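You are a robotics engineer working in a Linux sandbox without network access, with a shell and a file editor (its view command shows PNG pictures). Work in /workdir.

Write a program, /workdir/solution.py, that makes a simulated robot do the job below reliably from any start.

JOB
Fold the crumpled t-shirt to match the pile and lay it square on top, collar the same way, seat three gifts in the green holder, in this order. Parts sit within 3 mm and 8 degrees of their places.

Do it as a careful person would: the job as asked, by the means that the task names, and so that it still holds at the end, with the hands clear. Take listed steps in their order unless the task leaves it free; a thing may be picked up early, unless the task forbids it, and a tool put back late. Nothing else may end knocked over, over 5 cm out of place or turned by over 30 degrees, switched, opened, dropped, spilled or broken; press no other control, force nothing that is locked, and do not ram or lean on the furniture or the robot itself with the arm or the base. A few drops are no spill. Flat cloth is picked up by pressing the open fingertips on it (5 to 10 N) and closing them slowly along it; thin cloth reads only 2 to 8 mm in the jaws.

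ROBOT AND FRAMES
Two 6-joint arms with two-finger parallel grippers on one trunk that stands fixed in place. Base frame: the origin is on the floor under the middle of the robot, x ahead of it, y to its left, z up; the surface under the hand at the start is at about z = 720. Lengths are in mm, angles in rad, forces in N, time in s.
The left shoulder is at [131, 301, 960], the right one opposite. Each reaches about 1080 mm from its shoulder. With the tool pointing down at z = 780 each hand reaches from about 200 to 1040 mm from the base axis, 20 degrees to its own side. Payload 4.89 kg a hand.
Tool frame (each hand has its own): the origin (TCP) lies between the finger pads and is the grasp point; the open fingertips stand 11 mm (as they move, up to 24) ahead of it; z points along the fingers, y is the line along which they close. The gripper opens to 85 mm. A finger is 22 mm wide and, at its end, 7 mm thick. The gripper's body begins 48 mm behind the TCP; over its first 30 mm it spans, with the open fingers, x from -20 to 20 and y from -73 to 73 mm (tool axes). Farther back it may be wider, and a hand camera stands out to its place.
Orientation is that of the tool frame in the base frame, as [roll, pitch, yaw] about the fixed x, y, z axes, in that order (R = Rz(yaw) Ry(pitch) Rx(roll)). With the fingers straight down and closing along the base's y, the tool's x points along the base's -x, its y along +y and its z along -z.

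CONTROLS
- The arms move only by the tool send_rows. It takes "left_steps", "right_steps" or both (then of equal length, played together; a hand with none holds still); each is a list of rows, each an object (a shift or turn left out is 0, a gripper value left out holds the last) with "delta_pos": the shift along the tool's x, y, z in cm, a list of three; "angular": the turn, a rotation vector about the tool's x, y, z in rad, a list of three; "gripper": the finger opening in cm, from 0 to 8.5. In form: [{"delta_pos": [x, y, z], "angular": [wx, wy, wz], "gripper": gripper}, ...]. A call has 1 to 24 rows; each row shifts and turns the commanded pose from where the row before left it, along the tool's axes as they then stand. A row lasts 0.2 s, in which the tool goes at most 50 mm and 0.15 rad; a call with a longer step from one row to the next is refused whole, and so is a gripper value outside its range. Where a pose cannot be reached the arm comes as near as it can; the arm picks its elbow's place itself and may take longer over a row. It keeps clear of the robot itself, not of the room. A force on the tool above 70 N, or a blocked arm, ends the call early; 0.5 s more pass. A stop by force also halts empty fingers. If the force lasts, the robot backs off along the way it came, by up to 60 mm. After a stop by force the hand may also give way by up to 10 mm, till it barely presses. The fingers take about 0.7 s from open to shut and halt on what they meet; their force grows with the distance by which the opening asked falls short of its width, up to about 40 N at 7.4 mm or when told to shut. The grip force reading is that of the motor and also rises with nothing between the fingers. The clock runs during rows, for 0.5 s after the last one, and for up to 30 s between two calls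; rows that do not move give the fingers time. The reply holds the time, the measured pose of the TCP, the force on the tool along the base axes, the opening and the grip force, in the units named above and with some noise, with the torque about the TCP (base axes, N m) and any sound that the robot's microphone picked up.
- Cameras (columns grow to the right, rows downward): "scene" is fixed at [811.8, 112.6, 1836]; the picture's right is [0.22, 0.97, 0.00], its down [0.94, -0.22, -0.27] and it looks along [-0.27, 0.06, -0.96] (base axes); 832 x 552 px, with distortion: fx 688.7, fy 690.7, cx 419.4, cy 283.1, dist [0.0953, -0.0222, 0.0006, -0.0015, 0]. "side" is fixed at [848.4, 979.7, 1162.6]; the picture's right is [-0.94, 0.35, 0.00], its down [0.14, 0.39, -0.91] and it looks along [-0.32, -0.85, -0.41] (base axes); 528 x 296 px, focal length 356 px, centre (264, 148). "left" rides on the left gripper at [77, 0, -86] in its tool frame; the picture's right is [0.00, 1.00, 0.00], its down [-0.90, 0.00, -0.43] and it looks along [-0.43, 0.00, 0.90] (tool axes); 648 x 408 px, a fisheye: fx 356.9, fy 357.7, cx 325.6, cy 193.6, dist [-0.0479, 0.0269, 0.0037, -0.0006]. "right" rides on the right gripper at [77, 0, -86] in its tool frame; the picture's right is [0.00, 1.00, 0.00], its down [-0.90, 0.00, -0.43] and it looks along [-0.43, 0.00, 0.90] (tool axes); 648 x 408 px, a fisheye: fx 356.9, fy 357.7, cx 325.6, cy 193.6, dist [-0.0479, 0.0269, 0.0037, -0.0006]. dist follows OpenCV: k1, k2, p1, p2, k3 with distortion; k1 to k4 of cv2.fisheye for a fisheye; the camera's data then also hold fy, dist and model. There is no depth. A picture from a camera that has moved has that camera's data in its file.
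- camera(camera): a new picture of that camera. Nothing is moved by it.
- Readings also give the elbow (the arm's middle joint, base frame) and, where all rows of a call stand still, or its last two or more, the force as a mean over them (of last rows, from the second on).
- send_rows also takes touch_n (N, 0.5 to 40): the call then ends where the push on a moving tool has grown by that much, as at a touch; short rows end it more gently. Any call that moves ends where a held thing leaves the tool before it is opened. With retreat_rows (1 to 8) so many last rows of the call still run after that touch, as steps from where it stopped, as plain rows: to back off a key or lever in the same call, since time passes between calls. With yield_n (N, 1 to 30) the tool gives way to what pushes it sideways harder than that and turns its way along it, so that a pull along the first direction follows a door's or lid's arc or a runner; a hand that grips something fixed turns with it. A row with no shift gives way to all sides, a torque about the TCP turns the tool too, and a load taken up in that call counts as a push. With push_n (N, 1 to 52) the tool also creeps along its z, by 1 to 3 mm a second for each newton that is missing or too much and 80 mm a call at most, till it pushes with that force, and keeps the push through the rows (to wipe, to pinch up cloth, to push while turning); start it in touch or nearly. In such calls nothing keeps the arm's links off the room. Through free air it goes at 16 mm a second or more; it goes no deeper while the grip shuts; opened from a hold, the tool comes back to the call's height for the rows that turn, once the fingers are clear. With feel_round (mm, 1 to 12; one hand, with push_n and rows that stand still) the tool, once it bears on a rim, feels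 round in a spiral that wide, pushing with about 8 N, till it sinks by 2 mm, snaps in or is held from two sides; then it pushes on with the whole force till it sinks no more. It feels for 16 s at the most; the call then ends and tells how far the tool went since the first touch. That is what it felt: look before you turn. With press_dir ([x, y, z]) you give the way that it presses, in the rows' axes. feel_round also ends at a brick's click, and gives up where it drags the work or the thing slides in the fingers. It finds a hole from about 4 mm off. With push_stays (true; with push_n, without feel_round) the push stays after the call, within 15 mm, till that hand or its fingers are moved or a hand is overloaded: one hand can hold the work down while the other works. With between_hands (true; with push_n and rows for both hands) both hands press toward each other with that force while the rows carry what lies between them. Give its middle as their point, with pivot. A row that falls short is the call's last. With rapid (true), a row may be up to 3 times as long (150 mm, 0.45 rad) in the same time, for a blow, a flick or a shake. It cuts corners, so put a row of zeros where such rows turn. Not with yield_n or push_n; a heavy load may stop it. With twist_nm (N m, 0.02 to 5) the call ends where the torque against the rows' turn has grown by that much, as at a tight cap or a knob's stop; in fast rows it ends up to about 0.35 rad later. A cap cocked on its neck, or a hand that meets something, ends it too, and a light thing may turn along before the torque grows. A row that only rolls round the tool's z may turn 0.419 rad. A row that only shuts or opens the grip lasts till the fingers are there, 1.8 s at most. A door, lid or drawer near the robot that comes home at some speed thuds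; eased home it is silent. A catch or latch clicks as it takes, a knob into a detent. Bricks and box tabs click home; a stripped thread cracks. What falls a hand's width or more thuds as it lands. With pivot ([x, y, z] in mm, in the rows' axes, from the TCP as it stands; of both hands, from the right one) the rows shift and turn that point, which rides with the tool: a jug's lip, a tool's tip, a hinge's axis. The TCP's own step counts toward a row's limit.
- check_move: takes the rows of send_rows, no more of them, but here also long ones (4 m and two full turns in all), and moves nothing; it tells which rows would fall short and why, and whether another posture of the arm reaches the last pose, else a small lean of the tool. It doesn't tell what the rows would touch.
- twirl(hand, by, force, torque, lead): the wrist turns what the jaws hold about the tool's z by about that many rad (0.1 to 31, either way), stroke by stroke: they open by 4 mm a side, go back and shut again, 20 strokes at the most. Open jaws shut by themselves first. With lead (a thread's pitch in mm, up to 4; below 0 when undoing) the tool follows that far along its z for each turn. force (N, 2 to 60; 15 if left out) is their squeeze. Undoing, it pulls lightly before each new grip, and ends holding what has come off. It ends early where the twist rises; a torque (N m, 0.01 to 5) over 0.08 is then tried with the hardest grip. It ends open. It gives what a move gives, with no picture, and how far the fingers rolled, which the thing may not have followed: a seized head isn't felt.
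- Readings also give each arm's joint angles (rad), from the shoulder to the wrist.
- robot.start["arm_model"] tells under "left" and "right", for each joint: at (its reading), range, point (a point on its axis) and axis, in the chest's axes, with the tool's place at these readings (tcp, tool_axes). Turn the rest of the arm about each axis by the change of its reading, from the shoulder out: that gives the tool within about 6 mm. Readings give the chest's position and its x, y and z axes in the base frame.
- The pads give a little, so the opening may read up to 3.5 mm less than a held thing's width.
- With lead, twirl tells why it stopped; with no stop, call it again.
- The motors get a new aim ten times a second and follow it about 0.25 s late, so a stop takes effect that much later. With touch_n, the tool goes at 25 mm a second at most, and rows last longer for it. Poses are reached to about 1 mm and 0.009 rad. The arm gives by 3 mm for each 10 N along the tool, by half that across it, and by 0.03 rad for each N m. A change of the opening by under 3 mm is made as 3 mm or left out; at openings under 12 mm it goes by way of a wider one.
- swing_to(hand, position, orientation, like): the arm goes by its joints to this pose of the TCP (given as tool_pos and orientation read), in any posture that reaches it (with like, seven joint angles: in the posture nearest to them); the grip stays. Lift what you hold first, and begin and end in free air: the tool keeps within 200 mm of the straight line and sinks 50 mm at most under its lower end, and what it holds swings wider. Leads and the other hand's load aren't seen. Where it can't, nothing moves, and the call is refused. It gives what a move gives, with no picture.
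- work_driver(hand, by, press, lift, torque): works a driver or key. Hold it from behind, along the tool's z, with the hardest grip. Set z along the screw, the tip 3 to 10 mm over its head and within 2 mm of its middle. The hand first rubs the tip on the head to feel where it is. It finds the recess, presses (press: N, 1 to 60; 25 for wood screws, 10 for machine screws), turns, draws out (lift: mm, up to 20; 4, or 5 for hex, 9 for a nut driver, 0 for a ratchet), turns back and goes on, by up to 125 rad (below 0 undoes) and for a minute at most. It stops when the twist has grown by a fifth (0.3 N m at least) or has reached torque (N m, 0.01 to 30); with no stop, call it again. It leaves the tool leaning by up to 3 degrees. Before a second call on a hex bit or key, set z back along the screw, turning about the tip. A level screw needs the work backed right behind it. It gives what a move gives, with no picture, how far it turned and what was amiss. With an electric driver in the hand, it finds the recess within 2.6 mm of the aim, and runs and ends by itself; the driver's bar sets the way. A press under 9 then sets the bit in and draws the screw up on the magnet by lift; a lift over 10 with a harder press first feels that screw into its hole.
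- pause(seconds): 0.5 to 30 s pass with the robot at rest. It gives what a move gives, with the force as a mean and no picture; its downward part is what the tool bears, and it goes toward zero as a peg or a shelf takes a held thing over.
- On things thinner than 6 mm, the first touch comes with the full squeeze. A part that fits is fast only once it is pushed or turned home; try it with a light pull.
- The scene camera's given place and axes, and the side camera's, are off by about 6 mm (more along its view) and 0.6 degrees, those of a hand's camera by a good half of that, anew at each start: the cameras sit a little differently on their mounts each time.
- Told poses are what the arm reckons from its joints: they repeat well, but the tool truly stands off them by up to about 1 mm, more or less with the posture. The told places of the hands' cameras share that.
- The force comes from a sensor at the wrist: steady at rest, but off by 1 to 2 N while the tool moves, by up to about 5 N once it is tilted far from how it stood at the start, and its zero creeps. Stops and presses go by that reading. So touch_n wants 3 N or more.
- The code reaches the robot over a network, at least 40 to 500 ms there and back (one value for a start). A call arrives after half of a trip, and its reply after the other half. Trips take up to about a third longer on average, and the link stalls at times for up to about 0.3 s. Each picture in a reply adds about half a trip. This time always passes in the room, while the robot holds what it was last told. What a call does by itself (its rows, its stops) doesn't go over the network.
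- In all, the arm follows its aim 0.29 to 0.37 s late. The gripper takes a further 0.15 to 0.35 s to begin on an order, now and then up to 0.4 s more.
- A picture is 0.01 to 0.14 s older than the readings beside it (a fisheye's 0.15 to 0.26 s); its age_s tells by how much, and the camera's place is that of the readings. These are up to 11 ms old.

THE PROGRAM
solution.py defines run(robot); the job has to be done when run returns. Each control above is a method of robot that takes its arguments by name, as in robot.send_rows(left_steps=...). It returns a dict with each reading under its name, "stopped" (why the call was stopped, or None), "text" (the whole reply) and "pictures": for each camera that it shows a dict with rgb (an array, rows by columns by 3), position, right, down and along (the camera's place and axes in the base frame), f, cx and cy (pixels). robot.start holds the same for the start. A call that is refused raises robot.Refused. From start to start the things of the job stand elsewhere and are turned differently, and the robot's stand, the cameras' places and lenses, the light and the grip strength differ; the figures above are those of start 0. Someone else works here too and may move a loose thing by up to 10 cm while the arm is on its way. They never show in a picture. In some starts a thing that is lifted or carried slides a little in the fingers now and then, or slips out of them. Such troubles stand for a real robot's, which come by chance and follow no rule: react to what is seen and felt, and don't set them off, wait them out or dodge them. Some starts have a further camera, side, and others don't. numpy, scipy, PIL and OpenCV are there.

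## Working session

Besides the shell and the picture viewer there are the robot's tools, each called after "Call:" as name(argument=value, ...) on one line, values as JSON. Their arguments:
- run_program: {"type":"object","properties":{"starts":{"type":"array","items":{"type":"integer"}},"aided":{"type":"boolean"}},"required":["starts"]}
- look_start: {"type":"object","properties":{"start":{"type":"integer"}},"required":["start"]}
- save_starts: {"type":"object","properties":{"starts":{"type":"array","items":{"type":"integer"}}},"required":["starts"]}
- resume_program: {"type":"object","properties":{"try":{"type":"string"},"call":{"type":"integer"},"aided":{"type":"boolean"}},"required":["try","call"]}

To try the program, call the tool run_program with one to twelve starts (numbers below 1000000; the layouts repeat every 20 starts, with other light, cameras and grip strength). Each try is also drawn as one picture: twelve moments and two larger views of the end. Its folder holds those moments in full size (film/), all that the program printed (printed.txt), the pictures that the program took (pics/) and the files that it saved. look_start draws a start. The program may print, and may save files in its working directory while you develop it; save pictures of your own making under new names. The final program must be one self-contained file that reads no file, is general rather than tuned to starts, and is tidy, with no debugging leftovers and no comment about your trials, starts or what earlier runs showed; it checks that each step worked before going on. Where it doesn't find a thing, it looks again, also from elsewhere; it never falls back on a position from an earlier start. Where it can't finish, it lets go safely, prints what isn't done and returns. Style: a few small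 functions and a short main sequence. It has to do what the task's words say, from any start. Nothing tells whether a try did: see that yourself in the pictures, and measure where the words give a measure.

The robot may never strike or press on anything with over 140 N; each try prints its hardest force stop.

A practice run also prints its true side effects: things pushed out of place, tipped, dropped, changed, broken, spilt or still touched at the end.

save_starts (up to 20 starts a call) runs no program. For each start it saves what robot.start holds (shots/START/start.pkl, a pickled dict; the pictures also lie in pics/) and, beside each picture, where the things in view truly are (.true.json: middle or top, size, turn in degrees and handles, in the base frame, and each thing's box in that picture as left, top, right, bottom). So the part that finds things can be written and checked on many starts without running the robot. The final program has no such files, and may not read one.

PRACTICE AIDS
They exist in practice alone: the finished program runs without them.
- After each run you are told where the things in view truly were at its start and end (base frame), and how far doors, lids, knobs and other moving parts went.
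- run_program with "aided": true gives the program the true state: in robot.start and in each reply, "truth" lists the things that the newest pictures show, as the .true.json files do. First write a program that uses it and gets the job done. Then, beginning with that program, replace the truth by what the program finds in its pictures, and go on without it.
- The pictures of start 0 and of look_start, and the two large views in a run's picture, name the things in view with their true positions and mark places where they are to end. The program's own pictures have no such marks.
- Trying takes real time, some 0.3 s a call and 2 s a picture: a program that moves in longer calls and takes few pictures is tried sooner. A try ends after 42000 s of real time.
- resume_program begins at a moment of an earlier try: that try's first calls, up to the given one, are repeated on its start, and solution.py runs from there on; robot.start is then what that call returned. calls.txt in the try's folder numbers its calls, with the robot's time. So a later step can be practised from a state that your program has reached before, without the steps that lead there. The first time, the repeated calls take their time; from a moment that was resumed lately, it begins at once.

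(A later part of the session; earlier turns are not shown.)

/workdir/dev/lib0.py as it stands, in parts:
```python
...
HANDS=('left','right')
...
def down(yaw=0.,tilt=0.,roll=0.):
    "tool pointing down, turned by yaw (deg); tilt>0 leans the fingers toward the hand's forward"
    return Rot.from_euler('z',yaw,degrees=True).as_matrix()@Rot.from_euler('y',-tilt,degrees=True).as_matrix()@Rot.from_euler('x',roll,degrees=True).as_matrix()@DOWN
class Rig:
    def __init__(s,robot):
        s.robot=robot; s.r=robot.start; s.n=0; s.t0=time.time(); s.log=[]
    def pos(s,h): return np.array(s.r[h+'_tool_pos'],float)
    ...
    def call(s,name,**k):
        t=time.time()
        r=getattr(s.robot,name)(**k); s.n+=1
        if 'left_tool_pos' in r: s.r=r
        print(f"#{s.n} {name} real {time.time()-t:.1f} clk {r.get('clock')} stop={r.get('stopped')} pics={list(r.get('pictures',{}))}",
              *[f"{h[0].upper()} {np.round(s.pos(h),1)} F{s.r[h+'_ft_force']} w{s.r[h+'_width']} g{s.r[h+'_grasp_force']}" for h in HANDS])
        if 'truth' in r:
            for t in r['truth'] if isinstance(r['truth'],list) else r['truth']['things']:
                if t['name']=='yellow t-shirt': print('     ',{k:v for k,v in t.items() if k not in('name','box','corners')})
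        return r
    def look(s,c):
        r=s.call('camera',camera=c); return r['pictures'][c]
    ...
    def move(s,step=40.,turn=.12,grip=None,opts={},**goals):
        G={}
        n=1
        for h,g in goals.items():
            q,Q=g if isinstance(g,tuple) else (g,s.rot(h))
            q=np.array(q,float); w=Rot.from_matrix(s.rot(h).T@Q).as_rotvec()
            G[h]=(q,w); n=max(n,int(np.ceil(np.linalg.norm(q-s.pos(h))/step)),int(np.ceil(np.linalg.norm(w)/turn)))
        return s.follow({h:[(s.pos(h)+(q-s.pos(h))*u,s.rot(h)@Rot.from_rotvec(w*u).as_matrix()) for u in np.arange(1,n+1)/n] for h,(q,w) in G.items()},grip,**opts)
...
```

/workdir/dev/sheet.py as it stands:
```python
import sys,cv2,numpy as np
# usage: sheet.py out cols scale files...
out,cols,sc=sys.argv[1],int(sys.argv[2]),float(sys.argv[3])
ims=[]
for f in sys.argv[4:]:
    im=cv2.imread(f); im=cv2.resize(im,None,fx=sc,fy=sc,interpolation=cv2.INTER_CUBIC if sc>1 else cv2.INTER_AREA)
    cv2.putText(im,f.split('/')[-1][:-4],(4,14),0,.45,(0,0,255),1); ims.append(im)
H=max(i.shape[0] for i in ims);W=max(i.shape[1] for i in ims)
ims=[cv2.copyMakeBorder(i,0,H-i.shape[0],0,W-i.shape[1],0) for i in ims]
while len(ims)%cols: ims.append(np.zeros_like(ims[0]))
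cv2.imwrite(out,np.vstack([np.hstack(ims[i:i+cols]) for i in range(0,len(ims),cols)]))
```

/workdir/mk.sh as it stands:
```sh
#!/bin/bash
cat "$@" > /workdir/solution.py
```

View /workdir/view/a.png

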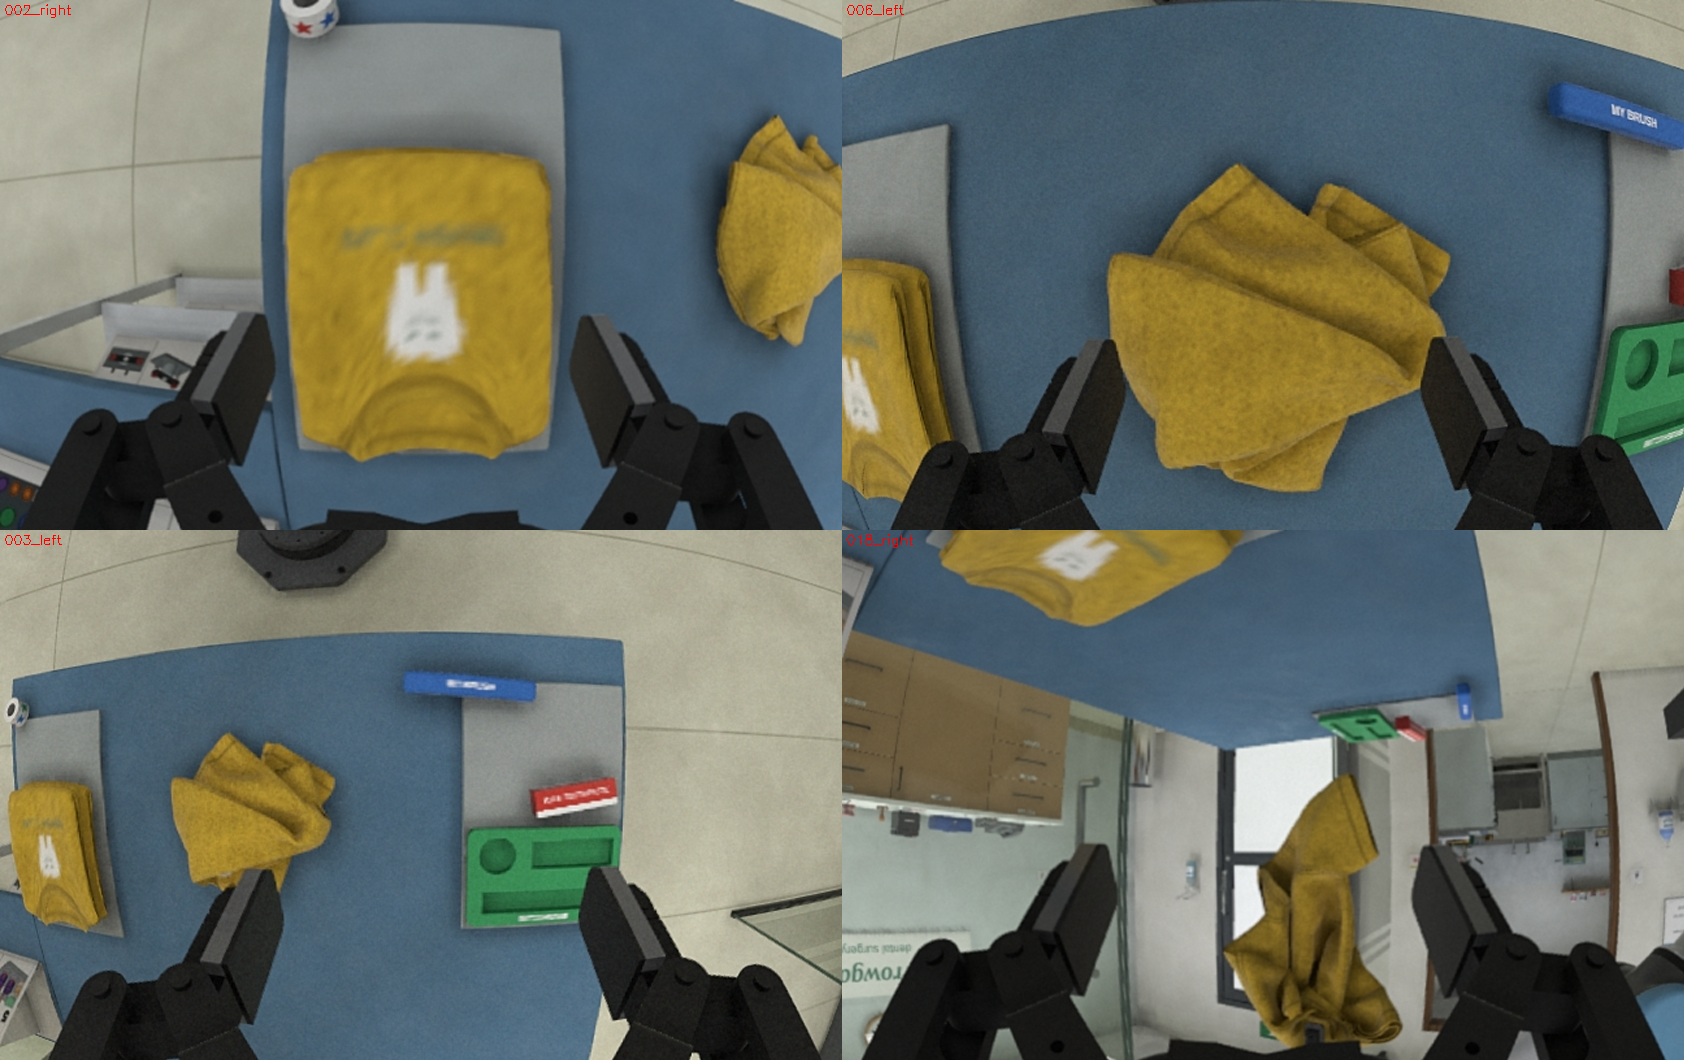

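```bash
cd /workdir; cat > dev/kin.py <<'E'
import numpy as np,pickle
from scipy.spatial.transform import Rotation as Rot
S=pickle.load(open('/workdir/shots/0/start.pkl','rb'))
M=S['arm_model']; CH=np.array([0,0,960.])
def fk(h,q):
    m=M[h]; R=np.eye(3); t=np.zeros(3); pts=[];ax=[]
    for i in range(7):
        a=np.array(m['axis'][i]);p=np.array(m['point'][i])
        pts.append(R@p+t+CH); ax.append(R@a)
        if i==2: continue
        Ri=Rot.from_rotvec(a/np.linalg.norm(a)*(q[i]-m['at'][i])).as_matrix()
        t=R@(p-Ri@p)+t; R=R@Ri
    return R@np.array(m['tcp'])+t+CH, R@np.array(m['tool_axes']).T, np.array(pts),np.array(ax)
def ik(h,p,Q,q0=None,it=60):
    q=np.array(M[h]['at'] if q0 is None else q0,float); lim=np.array(M[h]['range'])
    for _ in range(it):
        t,R,pts,ax=fk(h,q)
        e=np.r_[np.array(p)-t,300*Rot.from_matrix(Q@R.T).as_rotvec()]
        if np.linalg.norm(e)<.2: break
        J=np.vstack([np.cross(ax,t-pts).T,300*ax.T])
        d=J.T@np.linalg.solve(J@J.T+100*np.eye(6),e)
        d*=min(1,.3/np.abs(d).max()); q=np.clip(q+d,lim[:,0],lim[:,1])
    return q,np.linalg.norm(e)
if __name__=='__main__':
    exec(open('/workdir/dev/lib0.py').read())
    def zmax(h,x,y,Q):
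        q=None;best=0
        for z in range(800,1900,20):
            q,e=ik(h,[x,y,z],Q,q)
            if e<2 and q[3]>.25: best=z
            elif best: break
        return best
    for tilt in (0,30,60,90):
        print('tilt',tilt)
        for x in (450,600,750,900,1000,1100,1200):
            print(x,[zmax('left',x,y,down(np.degrees(np.arctan2(y-420,x-60)),tilt)) for y in (-300,-100,100,300,500)])
E
python3 dev/kin.py
```

```text
tilt 0
450 [1100, 1320, 1420, 1460, 1480]
600 [880, 1200, 1340, 1400, 1400]
750 [0, 1000, 1200, 1260, 1280]
900 [0, 0, 900, 1040, 1060]
1000 [0, 0, 0, 0, 0]
1100 [0, 0, 0, 0, 0]
1200 [0, 0, 0, 0, 0]
tilt 30
450 [1340, 1480, 1560, 1580, 1580]
600 [1240, 1400, 1500, 1540, 1540]
750 [1020, 1280, 1400, 1440, 1440]
900 [0, 1040, 1240, 1300, 1300]
1000 [0, 0, 1020, 1140, 1160]
1100 [0, 0, 0, 0, 0]
1200 [0, 0, 0, 0, 0]
tilt 60
450 [1520, 1640, 1700, 1720, 1720]
600 [1420, 1580, 1640, 1680, 1680]
750 [1280, 1480, 1560, 1600, 1620]
900 [0, 1300, 1440, 1480, 1500]
1000 [0, 1020, 1280, 1360, 1380]
1100 [0, 0, 0, 1140, 1160]
1200 [0, 0, 0, 0, 0]
tilt 90
450 [1640, 1760, 1820, 0, 0]
600 [1540, 1700, 1780, 1820, 1820]
750 [1380, 1580, 1680, 1740, 1740]
900 [0, 1400, 1540, 1600, 1600]
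1000 [0, 0, 1380, 1480, 1480]
1100 [0, 0, 0, 1220, 1240]
1200 [0, 0, 0, 0, 0]
```

```bash
cd /workdir; python3 - <<'E'
import re
s=open('dev/lib0.py').read()
a=s.index("        print(f\"#{s.n}"); b=s.index("        return r\n    def look")
s=s[:a]+'''        I=lambda v:' '.join(f'{x:.0f}' for x in v)
        msg=f"#{s.n} {name} T{time.time()-s.t0:.0f} clk {r.get('clock')} {(r.get('stopped') or '')[:50]}"
        if name!='camera':
            for h in HANDS:
                if h+'_steps' in k or k.get('hand')==h: msg+=f" {h[0].upper()}[{I(s.pos(h))}] F{s.r[h+'_ft_force']} w{s.r[h+'_width']}"
        for t in r.get('truth',[]):
            if t['name']=='yellow t-shirt':
                s.shirt=t; msg+=' | '+' | '.join(I(c) for c in t['own_corners'])+f" | n {I(t['neck'])} o{t['lies_open']} top{t['top_z']:.0f}"
        print(msg,flush=True)
'''+s[b:]
s=s.replace("s.log=[]","s.log=[]; s.shirt=next((t for t in s.r.get('truth',[]) if t['name']=='yellow t-shirt'),None)")
open('dev/lib0.py','w').write(s)
E
cat > dev/e.py <<'E'
def run(robot):
    g=Rig(robot); print(time.ctime())
    c=np.array(g.shirt['own_corners'][3]); v={757:0,657:1,707:2}[int(g.shirt['centre'][0])]
    along=np.array([.77,-.64,0]); cuff=np.array([-.64,-.77,0])
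    if v==0: p=c+along*14+cuff*10; yaw=-40; op=40
    if v==1: p=c+along*10+cuff*16; yaw=50; op=40
    if v==2: p=c+along*14+cuff*22; yaw=-40; op=26
    g.move(left=([p[0],p[1],800],down(yaw)),right=([560,-380,1000],down(70,55)),grip={'left':op,'right':85},step=48,turn=.14)
    g.move(left=([p[0],p[1],752],down(yaw)))
    g.look('left')
    r=g.call('send_rows',left_steps=[{}]*3+[{'gripper':w} for w in (op/20,0)],push_n=7)
    g.look('left')
    p=g.pos('left')
    g.move(left=p+[0,0,100])
    g.look('right')
    g.move(left=([600,100,1420],down(-30,35)),step=48)
    g.look('right'); g.look('side'); g.look('left'); print(time.ctime())
E
./mk.sh dev/lib0.py dev/e.py
```

```text
(no output)
```

Call:
run_program(starts=[0,1,3], aided=true)

```text
start 0: the program ran to its end; ended at 20 s after 11 calls; force stops 0; side effects: bc tee is still touched; picture: runs/003_start0/film.png
truly, at the start (base frame, mm): yellow t-shirt middle [757.0, 106.0, 742.0], its own corners (two of the hem, then the upper outer ends) [[706.0, 83.0, 723.0], [761.0, 112.0, 722.0], [790.0, 44.0, 721.0], [713.0, 221.0, 721.0]], the middle of its top edge [802.0, 141.0, 722.0], 22% lying open; toothbrush case middle [598.0, 380.0, 739.0], turned 86.0 degrees; toothpaste middle [723.0, 502.0, 742.0], turned 99.0 degrees; sticker roll middle [590.0, -320.0, 738.0], turned 52.0 degrees; t-shirt board middle [771.0, -233.0, 724.0], turned -90.0 degrees; folded yellow t-shirt middle [819.0, -236.0, 759.0], turned -89.0 degrees; gift board middle [740.0, 472.0, 724.0], turned -90.0 degrees; folded yellow t-shirt middle [817.0, -233.0, 738.0], turned -91.0 degrees
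truly, at the end (base frame, mm): yellow t-shirt middle [636.0, 79.0, 1250.0], its own corners (two of the hem, then the upper outer ends) [[602.0, 67.0, 1237.0], [654.0, 94.0, 1117.0], [686.0, 31.0, 1061.0], [628.0, 176.0, 1250.0]], the middle of its top edge [602.0, 121.0, 1172.0], 13% lying open; toothbrush case middle [598.0, 380.0, 739.0], turned 86.0 degrees; toothpaste middle [723.0, 502.0, 742.0], turned 99.0 degrees; sticker roll middle [590.0, -320.0, 738.0], turned 52.0 degrees; t-shirt board middle [771.0, -233.0, 724.0], turned -90.0 degrees; folded yellow t-shirt middle [819.0, -236.0, 759.0], turned -89.0 degrees; folded yellow t-shirt middle [817.0, -233.0, 738.0], turned -91.0 degrees
Fri Jan  1 03:20:44 2027
#1 send_rows T3 clk 3.9  L[717 205 800] F[0.1, -0.5, -0.3] w39.7 R[560 -380 1001] F[1.8, -2.9, -2.0] w85.3 | 706 83 723 | 761 112 722 | 790 44 721 | 713 221 721 | n 802 141 722 o0.22 top785
#2 send_rows T14 clk 6.1  L[718 203 751] F[-0.4, -0.2, 0.2] w39.7 | 706 83 723 | 761 112 722 | 790 44 721 | 713 221 721 | n 802 141 722 o0.22 top785
#3 camera T17 clk None  | 706 83 723 | 761 112 722 | 790 44 721 | 713 221 721 | n 802 141 722 o0.22 top785
#4 send_rows T105 clk 13.9  L[718 203 750] F[-0.1, -1.1, 6.4] w4.1 | 705 83 722 | 761 112 722 | 789 44 721 | 714 219 725 | n 803 141 722 o0.22 top785
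#5 camera T108 clk None  | 705 83 722 | 761 112 722 | 789 44 721 | 714 219 725 | n 803 141 722 o0.22 top785
#6 send_rows T125 clk 15.4  L[718 203 846] F[-0.3, -0.6, -0.7] w3.5 | 704 90 722 | 762 114 722 | 789 44 721 | 721 238 724 | n 803 142 722 o0.22 top850
#7 camera T127 clk None  | 704 90 722 | 762 114 722 | 789 44 721 | 721 238 724 | n 803 142 722 o0.22 top850
#8 send_rows T163 clk 19.0  L[601 100 1420] F[0.2, -1.1, 0.4] w3.5 | 597 63 1238 | 644 88 1116 | 676 19 1061 | 628 172 1248 | n 595 117 1173 o0.13 top1420
#9 camera T165 clk None  | 597 64 1238 | 644 90 1116 | 675 27 1061 | 627 173 1248 | n 594 118 1173 o0.13 top1420
#10 camera T168 clk None  | 600 67 1237 | 649 97 1117 | 680 35 1060 | 628 175 1249 | n 598 120 1173 o0.13 top1420
#11 camera T170 clk None  | 602 68 1237 | 653 97 1118 | 686 35 1061 | 628 177 1250 | n 602 121 1172 o0.13 top1420
Fri Jan  1 03:23:35 2027

start 1: the program ran to its end; ended at 18 s after 11 calls; force stops 0; side effects: bc tee is still touched; picture: runs/003_start1/film.png
truly, at the start (base frame, mm): yellow t-shirt middle [657.0, -94.0, 742.0], its own corners (two of the hem, then the upper outer ends) [[606.0, -117.0, 723.0], [661.0, -88.0, 722.0], [690.0, -156.0, 721.0], [613.0, 21.0, 721.0]], the middle of its top edge [702.0, -59.0, 722.0], 22% lying open; toothbrush case middle [494.0, 244.0, 739.0], turned -91.0 degrees; toothpaste middle [588.0, 321.0, 742.0], turned 13.0 degrees; sticker roll middle [489.0, -342.0, 741.0], turned -156.0 degrees; gift board middle [640.0, 272.0, 724.0], turned -90.0 degrees; gift holder middle [720.0, 272.0, 735.0], turned -90.0 degrees
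truly, at the end (base frame, mm): yellow t-shirt middle [612.0, 91.0, 1199.0], its own corners (two of the hem, then the upper outer ends) [[561.0, 109.0, 1217.0], [583.0, 76.0, 1052.0], [669.0, 85.0, 991.0], [551.0, 95.0, 1231.0]], the middle of its top edge [606.0, 104.0, 1118.0], 11% lying open; toothbrush case middle [494.0, 244.0, 739.0], turned -91.0 degrees; toothpaste middle [588.0, 321.0, 742.0], turned 13.0 degrees; sticker roll middle [489.0, -342.0, 741.0], turned -156.0 degrees; folded yellow t-shirt middle [694.0, -422.0, 759.0], turned -85.0 degrees; t-shirt board middle [646.0, -423.0, 724.0], turned -86.0 degrees; folded yellow t-shirt middle [695.0, -416.0, 738.0], turned -87.0 degrees
Fri Jan  1 03:20:43 2027
#1 send_rows T2 clk 3.8  L[610 3 800] F[0.1, 0.0, 0.4] w40.0 R[561 -380 1001] F[0.7, -0.9, 0.6] w85.1 | 606 -117 723 | 661 -88 722 | 690 -156 721 | 613 21 721 | n 702 -59 722 o0.22 top785
#2 send_rows T8 clk 4.9  L[611 2 753] F[-0.1, 0.5, 4.1] w40.3 | 606 -117 722 | 661 -88 722 | 690 -156 721 | 613 19 722 | n 703 -59 722 o0.22 top785
#3 camera T10 clk None  | 606 -117 722 | 661 -88 722 | 690 -156 721 | 613 20 722 | n 703 -59 722 o0.22 top785
#4 send_rows T96 clk 12.1  L[612 2 750] F[-0.4, -0.9, 6.9] w2.9 | 605 -116 722 | 661 -87 722 | 689 -156 721 | 606 20 721 | n 703 -58 722 o0.22 top784
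#5 camera T98 clk None  | 605 -116 722 | 661 -87 722 | 689 -156 721 | 606 20 721 | n 703 -58 722 o0.22 top784
#6 send_rows T123 clk 14.4  L[610 2 847] F[0.1, 0.1, 0.0] w2.9 | 592 -102 722 | 660 -83 722 | 687 -155 721 | 604 40 721 | n 700 -56 723 o0.22 top832
#7 camera T125 clk None  | 592 -102 722 | 660 -83 722 | 687 -155 721 | 604 40 721 | n 700 -56 723 o0.22 top832
#8 send_rows T154 clk 18.0  L[602 100 1420] F[-0.1, -0.1, -1.4] w2.9 | 564 112 1217 | 588 80 1051 | 683 86 994 | 553 98 1230 | n 613 105 1118 o0.12 top1401
#9 camera T156 clk None  | 563 112 1217 | 586 81 1052 | 680 83 993 | 552 98 1231 | n 611 106 1118 o0.12 top1401
#10 camera T157 clk None  | 562 111 1217 | 583 80 1052 | 673 80 992 | 552 97 1231 | n 608 105 1118 o0.11 top1401
#11 camera T159 clk None  | 562 110 1217 | 582 78 1052 | 668 82 991 | 551 95 1231 | n 607 104 1118 o0.11 top1401
Fri Jan  1 03:23:21 2027

start 3: the program ran to its end; ended at 18 s after 11 calls; force stops 0; side effects: bc tee is still touched; picture: runs/003_start3/film.png
truly, at the start (base frame, mm): yellow t-shirt middle [707.0, 6.0, 742.0], its own corners (two of the hem, then the upper outer ends) [[656.0, -17.0, 723.0], [711.0, 12.0, 722.0], [740.0, -56.0, 721.0], [663.0, 121.0, 721.0]], the middle of its top edge [752.0, 41.0, 722.0], 22% lying open; toothbrush case middle [520.0, 326.0, 736.0], turned -109.0 degrees; toothpaste middle [645.0, 372.0, 742.0], turned -90.0 degrees; sticker roll middle [603.0, -353.0, 741.0], turned 119.0 degrees; gift board middle [690.0, 372.0, 724.0], turned -90.0 degrees; gift holder middle [770.0, 372.0, 735.0], turned -90.0 degrees; t-shirt board middle [765.0, -289.0, 724.0], turned -89.0 degrees; folded yellow t-shirt middle [813.0, -292.0, 759.0], turned -88.0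 degrees; folded yellow t-shirt middle [811.0, -288.0, 738.0], turned -91.0 degrees
truly, at the end (base frame, mm): yellow t-shirt middle [625.0, 87.0, 1209.0], its own corners (two of the hem, then the upper outer ends) [[603.0, 69.0, 1233.0], [669.0, 38.0, 1076.0], [648.0, 153.0, 1017.0], [590.0, 11.0, 1233.0]], the middle of its top edge [613.0, 129.0, 1114.0], 14% lying open; toothbrush case middle [520.0, 326.0, 736.0], turned -109.0 degrees; toothpaste middle [645.0, 372.0, 742.0], turned -90.0 degrees; sticker roll middle [603.0, -353.0, 741.0], turned 119.0 degrees; t-shirt board middle [765.0, -289.0, 724.0], turned -89.0 degrees; folded yellow t-shirt middle [813.0, -292.0, 759.0], turned -88.0 degrees; folded yellow t-shirt middle [811.0, -288.0, 738.0], turned -91.0 degrees
Fri Jan  1 03:20:44 2027
#1 send_rows T2 clk 3.2  L[660 95 801] F[-0.1, 0.3, 0.6] w25.6 R[560 -380 1000] F[-1.2, 1.6, -1.6] w85.3 | 656 -17 723 | 711 12 722 | 740 -56 721 | 663 121 721 | n 752 41 722 o0.22 top785
#2 send_rows T8 clk 4.7  L[660 95 752] F[1.1, 0.0, 2.1] w25.6 | 656 -17 723 | 711 12 722 | 740 -56 721 | 662 122 721 | n 752 41 722 o0.22 top785
#3 camera T14 clk None  | 656 -17 723 | 711 12 722 | 740 -56 721 | 662 122 721 | n 752 41 722 o0.22 top785
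#4 send_rows T50 clk 8.6  L[660 95 750] F[0.5, -1.1, 7.2] w1.7 | 655 -18 723 | 711 12 722 | 740 -56 721 | 666 122 725 | n 752 41 722 o0.22 top784
#5 camera T57 clk None  | 655 -18 723 | 711 12 722 | 740 -56 721 | 666 122 725 | n 752 41 722 o0.22 top784
#6 send_rows T77 clk 11.1  L[660 95 847] F[0.5, -0.1, 0.2] w1.3 | 652 -11 722 | 711 13 722 | 739 -56 721 | 667 129 721 | n 752 41 722 o0.21 top832
#7 camera T82 clk None  | 652 -11 722 | 711 13 722 | 739 -56 721 | 667 129 721 | n 752 41 722 o0.21 top832
#8 send_rows T108 clk 15.5  L[601 99 1420] F[-0.2, -0.4, -0.7] w1.3 | 605 66 1232 | 673 39 1075 | 638 151 1015 | 596 6 1234 | n 609 124 1113 o0.13 top1411
#9 camera T111 clk None  | 604 72 1232 | 668 41 1075 | 651 158 1018 | 589 14 1233 | n 615 134 1115 o0.14 top1412
#10 camera T114 clk None  | 602 71 1232 | 663 32 1076 | 657 147 1017 | 584 14 1233 | n 617 129 1114 o0.14 top1412
#11 camera T119 clk None  | 603 69 1233 | 668 37 1076 | 648 152 1017 | 590 11 1233 | n 613 129 1114 o0.14 top1412
Fri Jan  1 03:22:43 2027
```

```bash
cd /workdir; ls runs/003_start0/pics | grep png | tr '\n' ' '; for s in 0 1 3; do ls runs/003_start$s/pics/*.png | grep -v /000_ | sed -n '1p;3p;4p'; done > /tmp/l; python3 dev/sheet.py view/a.png 3 1 $(cat /tmp/l)
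```

```text
000_left.png 000_right.png 000_scene.png 000_side.png 004_left.png 007_left.png 009_right.png 012_right.png 013_side.png 014_left.png 
```

View /workdir/view/a.png

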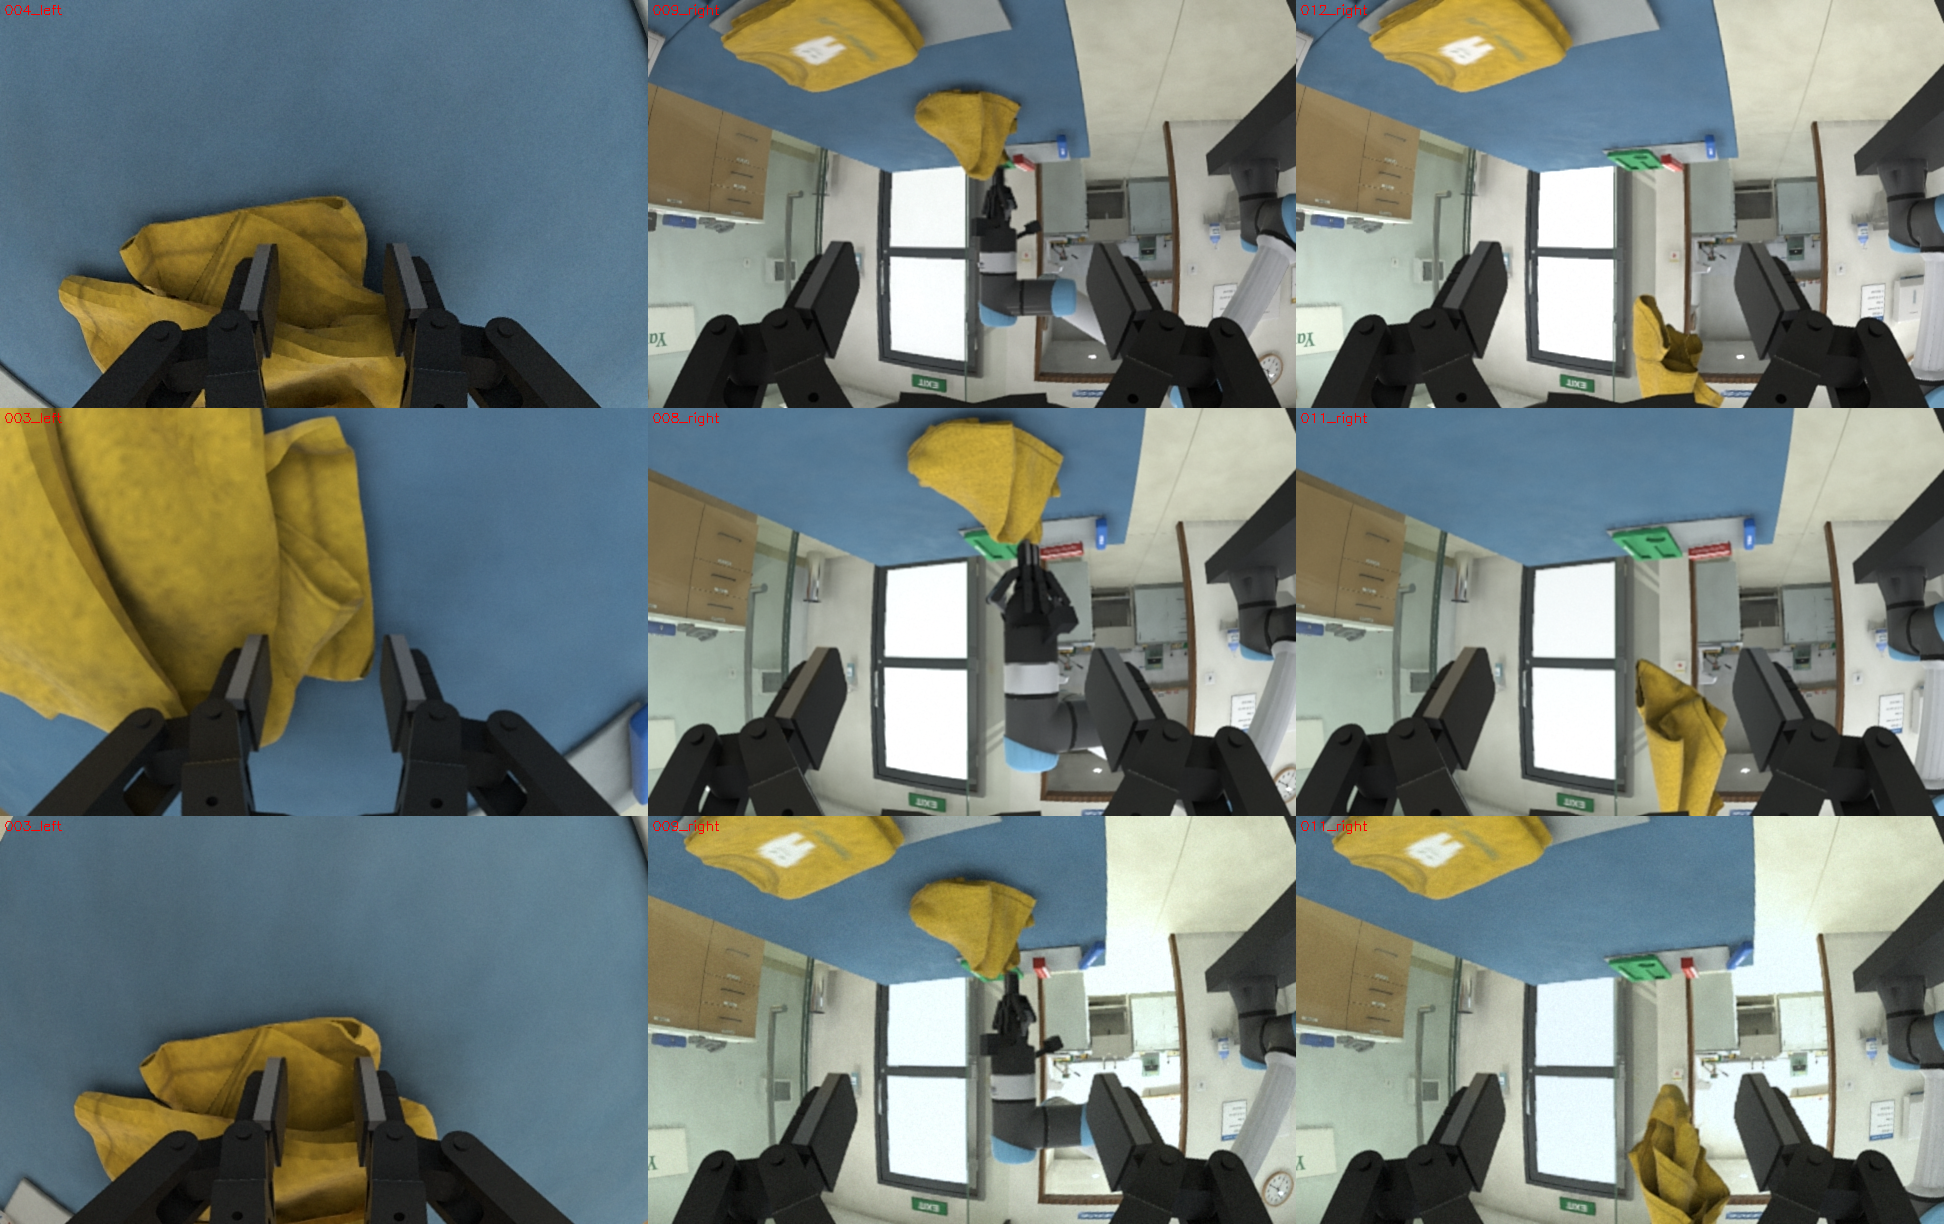

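```bash
cd /workdir; cat > dev/vis0.py <<'E'
def project(cam, pts):
    """Pixels (column, row) of base-frame points, and their depth along the view."""
    d = np.asarray(pts, float) - cam['position']
    x, y, z = d @ cam['right'], d @ cam['down'], d @ cam['along']
    k = cam.get('dist', np.zeros(5))
    if cam.get('model') == 'fisheye':
        r = np.maximum(np.hypot(x, y), 1e-9)
        t = np.arctan2(r, z)
        s = t * (1 + k[0] * t**2 + k[1] * t**4 + k[2] * t**6 + k[3] * t**8) / r
        u, v = x * s, y * s
    else:
        x, y = x / z, y / z
        r2 = x * x + y * y
        s = 1 + k[0] * r2 + k[1] * r2**2 + k[4] * r2**3
        u = x * s + 2 * k[2] * x * y + k[3] * (r2 + 2 * x * x)
        v = y * s + k[2] * (r2 + 2 * y * y) + 2 * k[3] * x * y
    return np.stack([u * cam['f'] + cam['cx'], v * cam.get('fy', cam['f']) + cam['cy']], -1)
def topview(cam,z=723,x=(400,1200),y=(-500,500),res=1.):
    "as seen from above, robot at the bottom: rows run toward -x, columns toward -y"
    X,Y=np.meshgrid(np.arange(x[1],x[0],-res),np.arange(y[1],y[0],-res),indexing='ij')
    uv=project(cam,np.stack([X,Y,np.full_like(X,z)],-1)).astype(np.float32)
    return cv2.remap(cam['rgb'],uv[...,0],uv[...,1],cv2.INTER_CUBIC)
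E
cat > dev/util.py <<'E'
import json,glob,numpy as np,cv2,pickle,os,sys
exec(open('/workdir/dev/vis0.py').read())
def load(f):
    f=f[:-4] if f.endswith('.png') else f
    c=json.load(open(f+'.json')); c={k:(np.array(v) if isinstance(v,list) else v) for k,v in c.items()}
    c['rgb']=cv2.imread(f+'.png')[:,:,::-1].copy(); return c
def grid(im,x,y,res,step=50):
    im=np.ascontiguousarray(im)
    for X in range(int(np.ceil(x[0]/step))*step,int(x[1]),step):
        for Y in range(int(np.ceil(y[0]/step))*step,int(y[1]),step):
            cv2.drawMarker(im,(int((y[1]-Y)/res),int((x[1]-X)/res)),(255,0,0),cv2.MARKER_CROSS,5)
        if X%100==0: cv2.putText(im,str(X),(0,int((x[1]-X)/res)+4),0,.4,(255,255,255))
    for Y in range(int(np.ceil(y[0]/100))*100,int(y[1]),100): cv2.putText(im,str(Y),(int((y[1]-Y)/res)-12,im.shape[0]-4),0,.4,(255,255,255))
    return im
def sheet(ims,cols,out='/workdir/view/a.png'):
    H=max(i.shape[0] for i in ims);W=max(i.shape[1] for i in ims)
    ims=[cv2.copyMakeBorder(np.ascontiguousarray(i),0,H-i.shape[0]+2,0,W-i.shape[1]+2,0) for i in ims]
    while len(ims)%cols: ims.append(np.zeros_like(ims[0]))
    cv2.imwrite(out,np.vstack([np.hstack(ims[i:i+cols]) for i in range(0,len(ims),cols)])[:,:,::-1])
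def label(im,t):
    im=np.ascontiguousarray(im); cv2.putText(im,t,(4,14),0,.5,(255,0,0),1); return im
E
python3 - <<'E'
import sys; sys.path.insert(0,'/workdir/dev')
from util import *
x=(610,910);y=(-40,260)
a=grid(topview(load('runs/002_start0/pics/006_left'),725,x,y,.4),x,y,.4)
b=grid(topview(load('runs/003_start0/pics/004_left'),725,x,y,.4),x,y,.4)
sheet([a,b],2)
E
cat >> dev/lib0.py <<'E'
def layout(robot):
    p=np.array(robot.start['left_tool_pos']+robot.start['right_tool_pos'])
    d=[np.linalg.norm(p-np.array(s['left_tool_pos']+s['right_tool_pos'])) for s in (pickle.load(open(f'/workdir/shots/{i}/start.pkl','rb')) for i in range(20))]
    return int(np.argmin(d))
E
```

```text
(no output)
```

View /workdir/view/a.png

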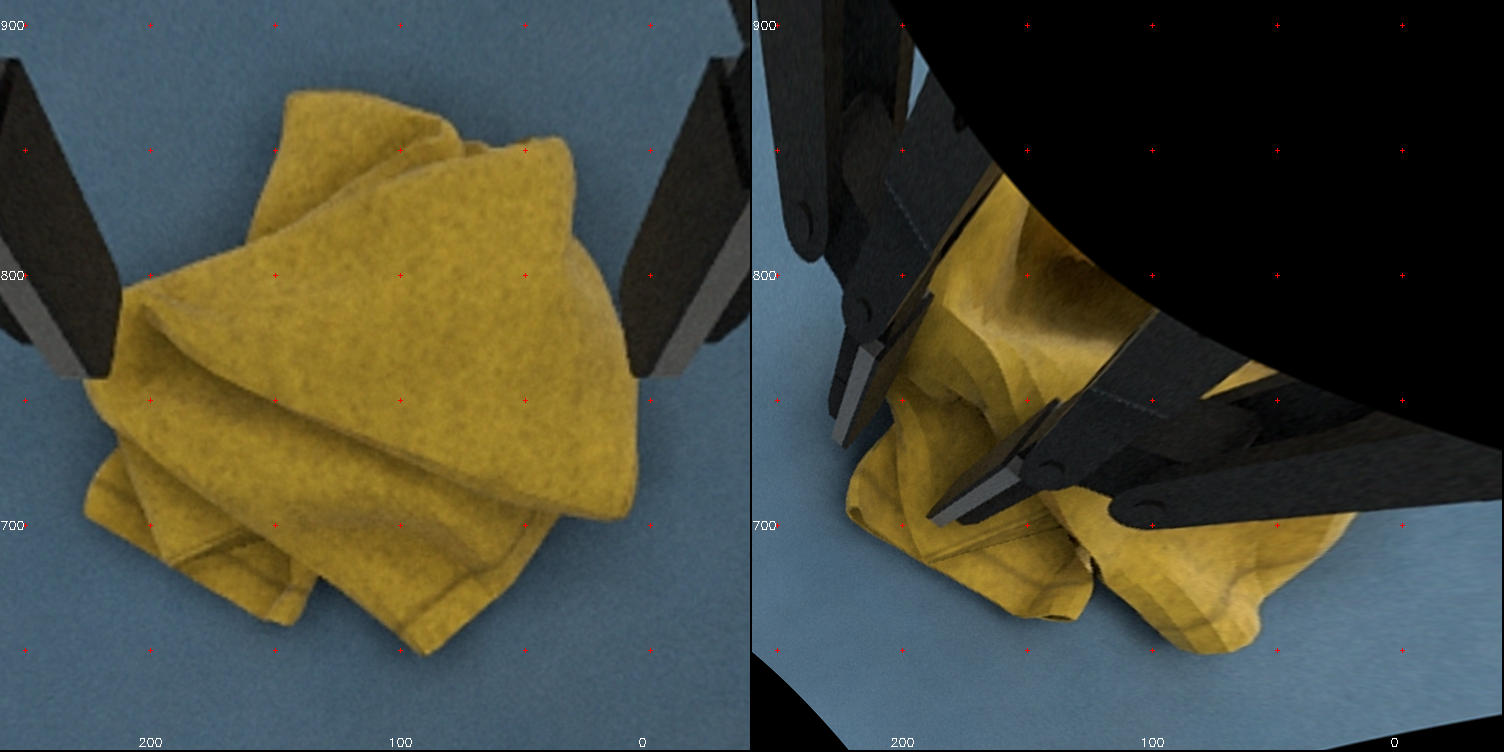

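```bash
cd /workdir; cat > dev/e.py <<'E'
def run(robot):
    g=Rig(robot); v=layout(robot); print('layout',v,time.ctime())
    c=np.array(g.shirt['centre']); c[2]=0; x0=c[0]-202; yc=c[1]
    if v%2==0: p=c+[-88,43,0]; yaw=-29; op=36
    else: p=c+[-52,116,0]; yaw=-29; op=26
    g.move(left=([p[0],p[1],790],down(yaw)),right=([x0,yc-480,1050],down(80,75)),grip={'left':op,'right':85},step=48,turn=.14)
    g.move(left=([p[0],p[1],750],down(yaw)),step=20)
    g.call('send_rows',left_steps=[{'gripper':0}],push_n=7)
    p=g.pos('left')
    g.move(left=([x0+150,yc,1440],down(-30,40)),step=48)
    g.call('pause',seconds=1)
    g.look('right'); g.look('side')
    L=1440-min(q[2] for q in g.shirt['own_corners']); print('L',L)
    d=[np.array(a) for a in ([0,1,0],[1,0,0],[-1,0,0])][v%3]
    s=np.array([x0+[200,80,330][v%3],yc-[100,0,0][v%3],722+L+15])
    g.move(left=(s,down(-30,40)),right=([x0+100,yc-250,1050],down(60,-5)),step=48,turn=.14)
    g.move(left=s+d*300+[0,0,-290],step=30)
    g.look('right'); g.look('scene'); g.look('side'); print(time.ctime())
E
./mk.sh dev/lib0.py dev/vis0.py dev/e.py
```

```text
(no output)
```

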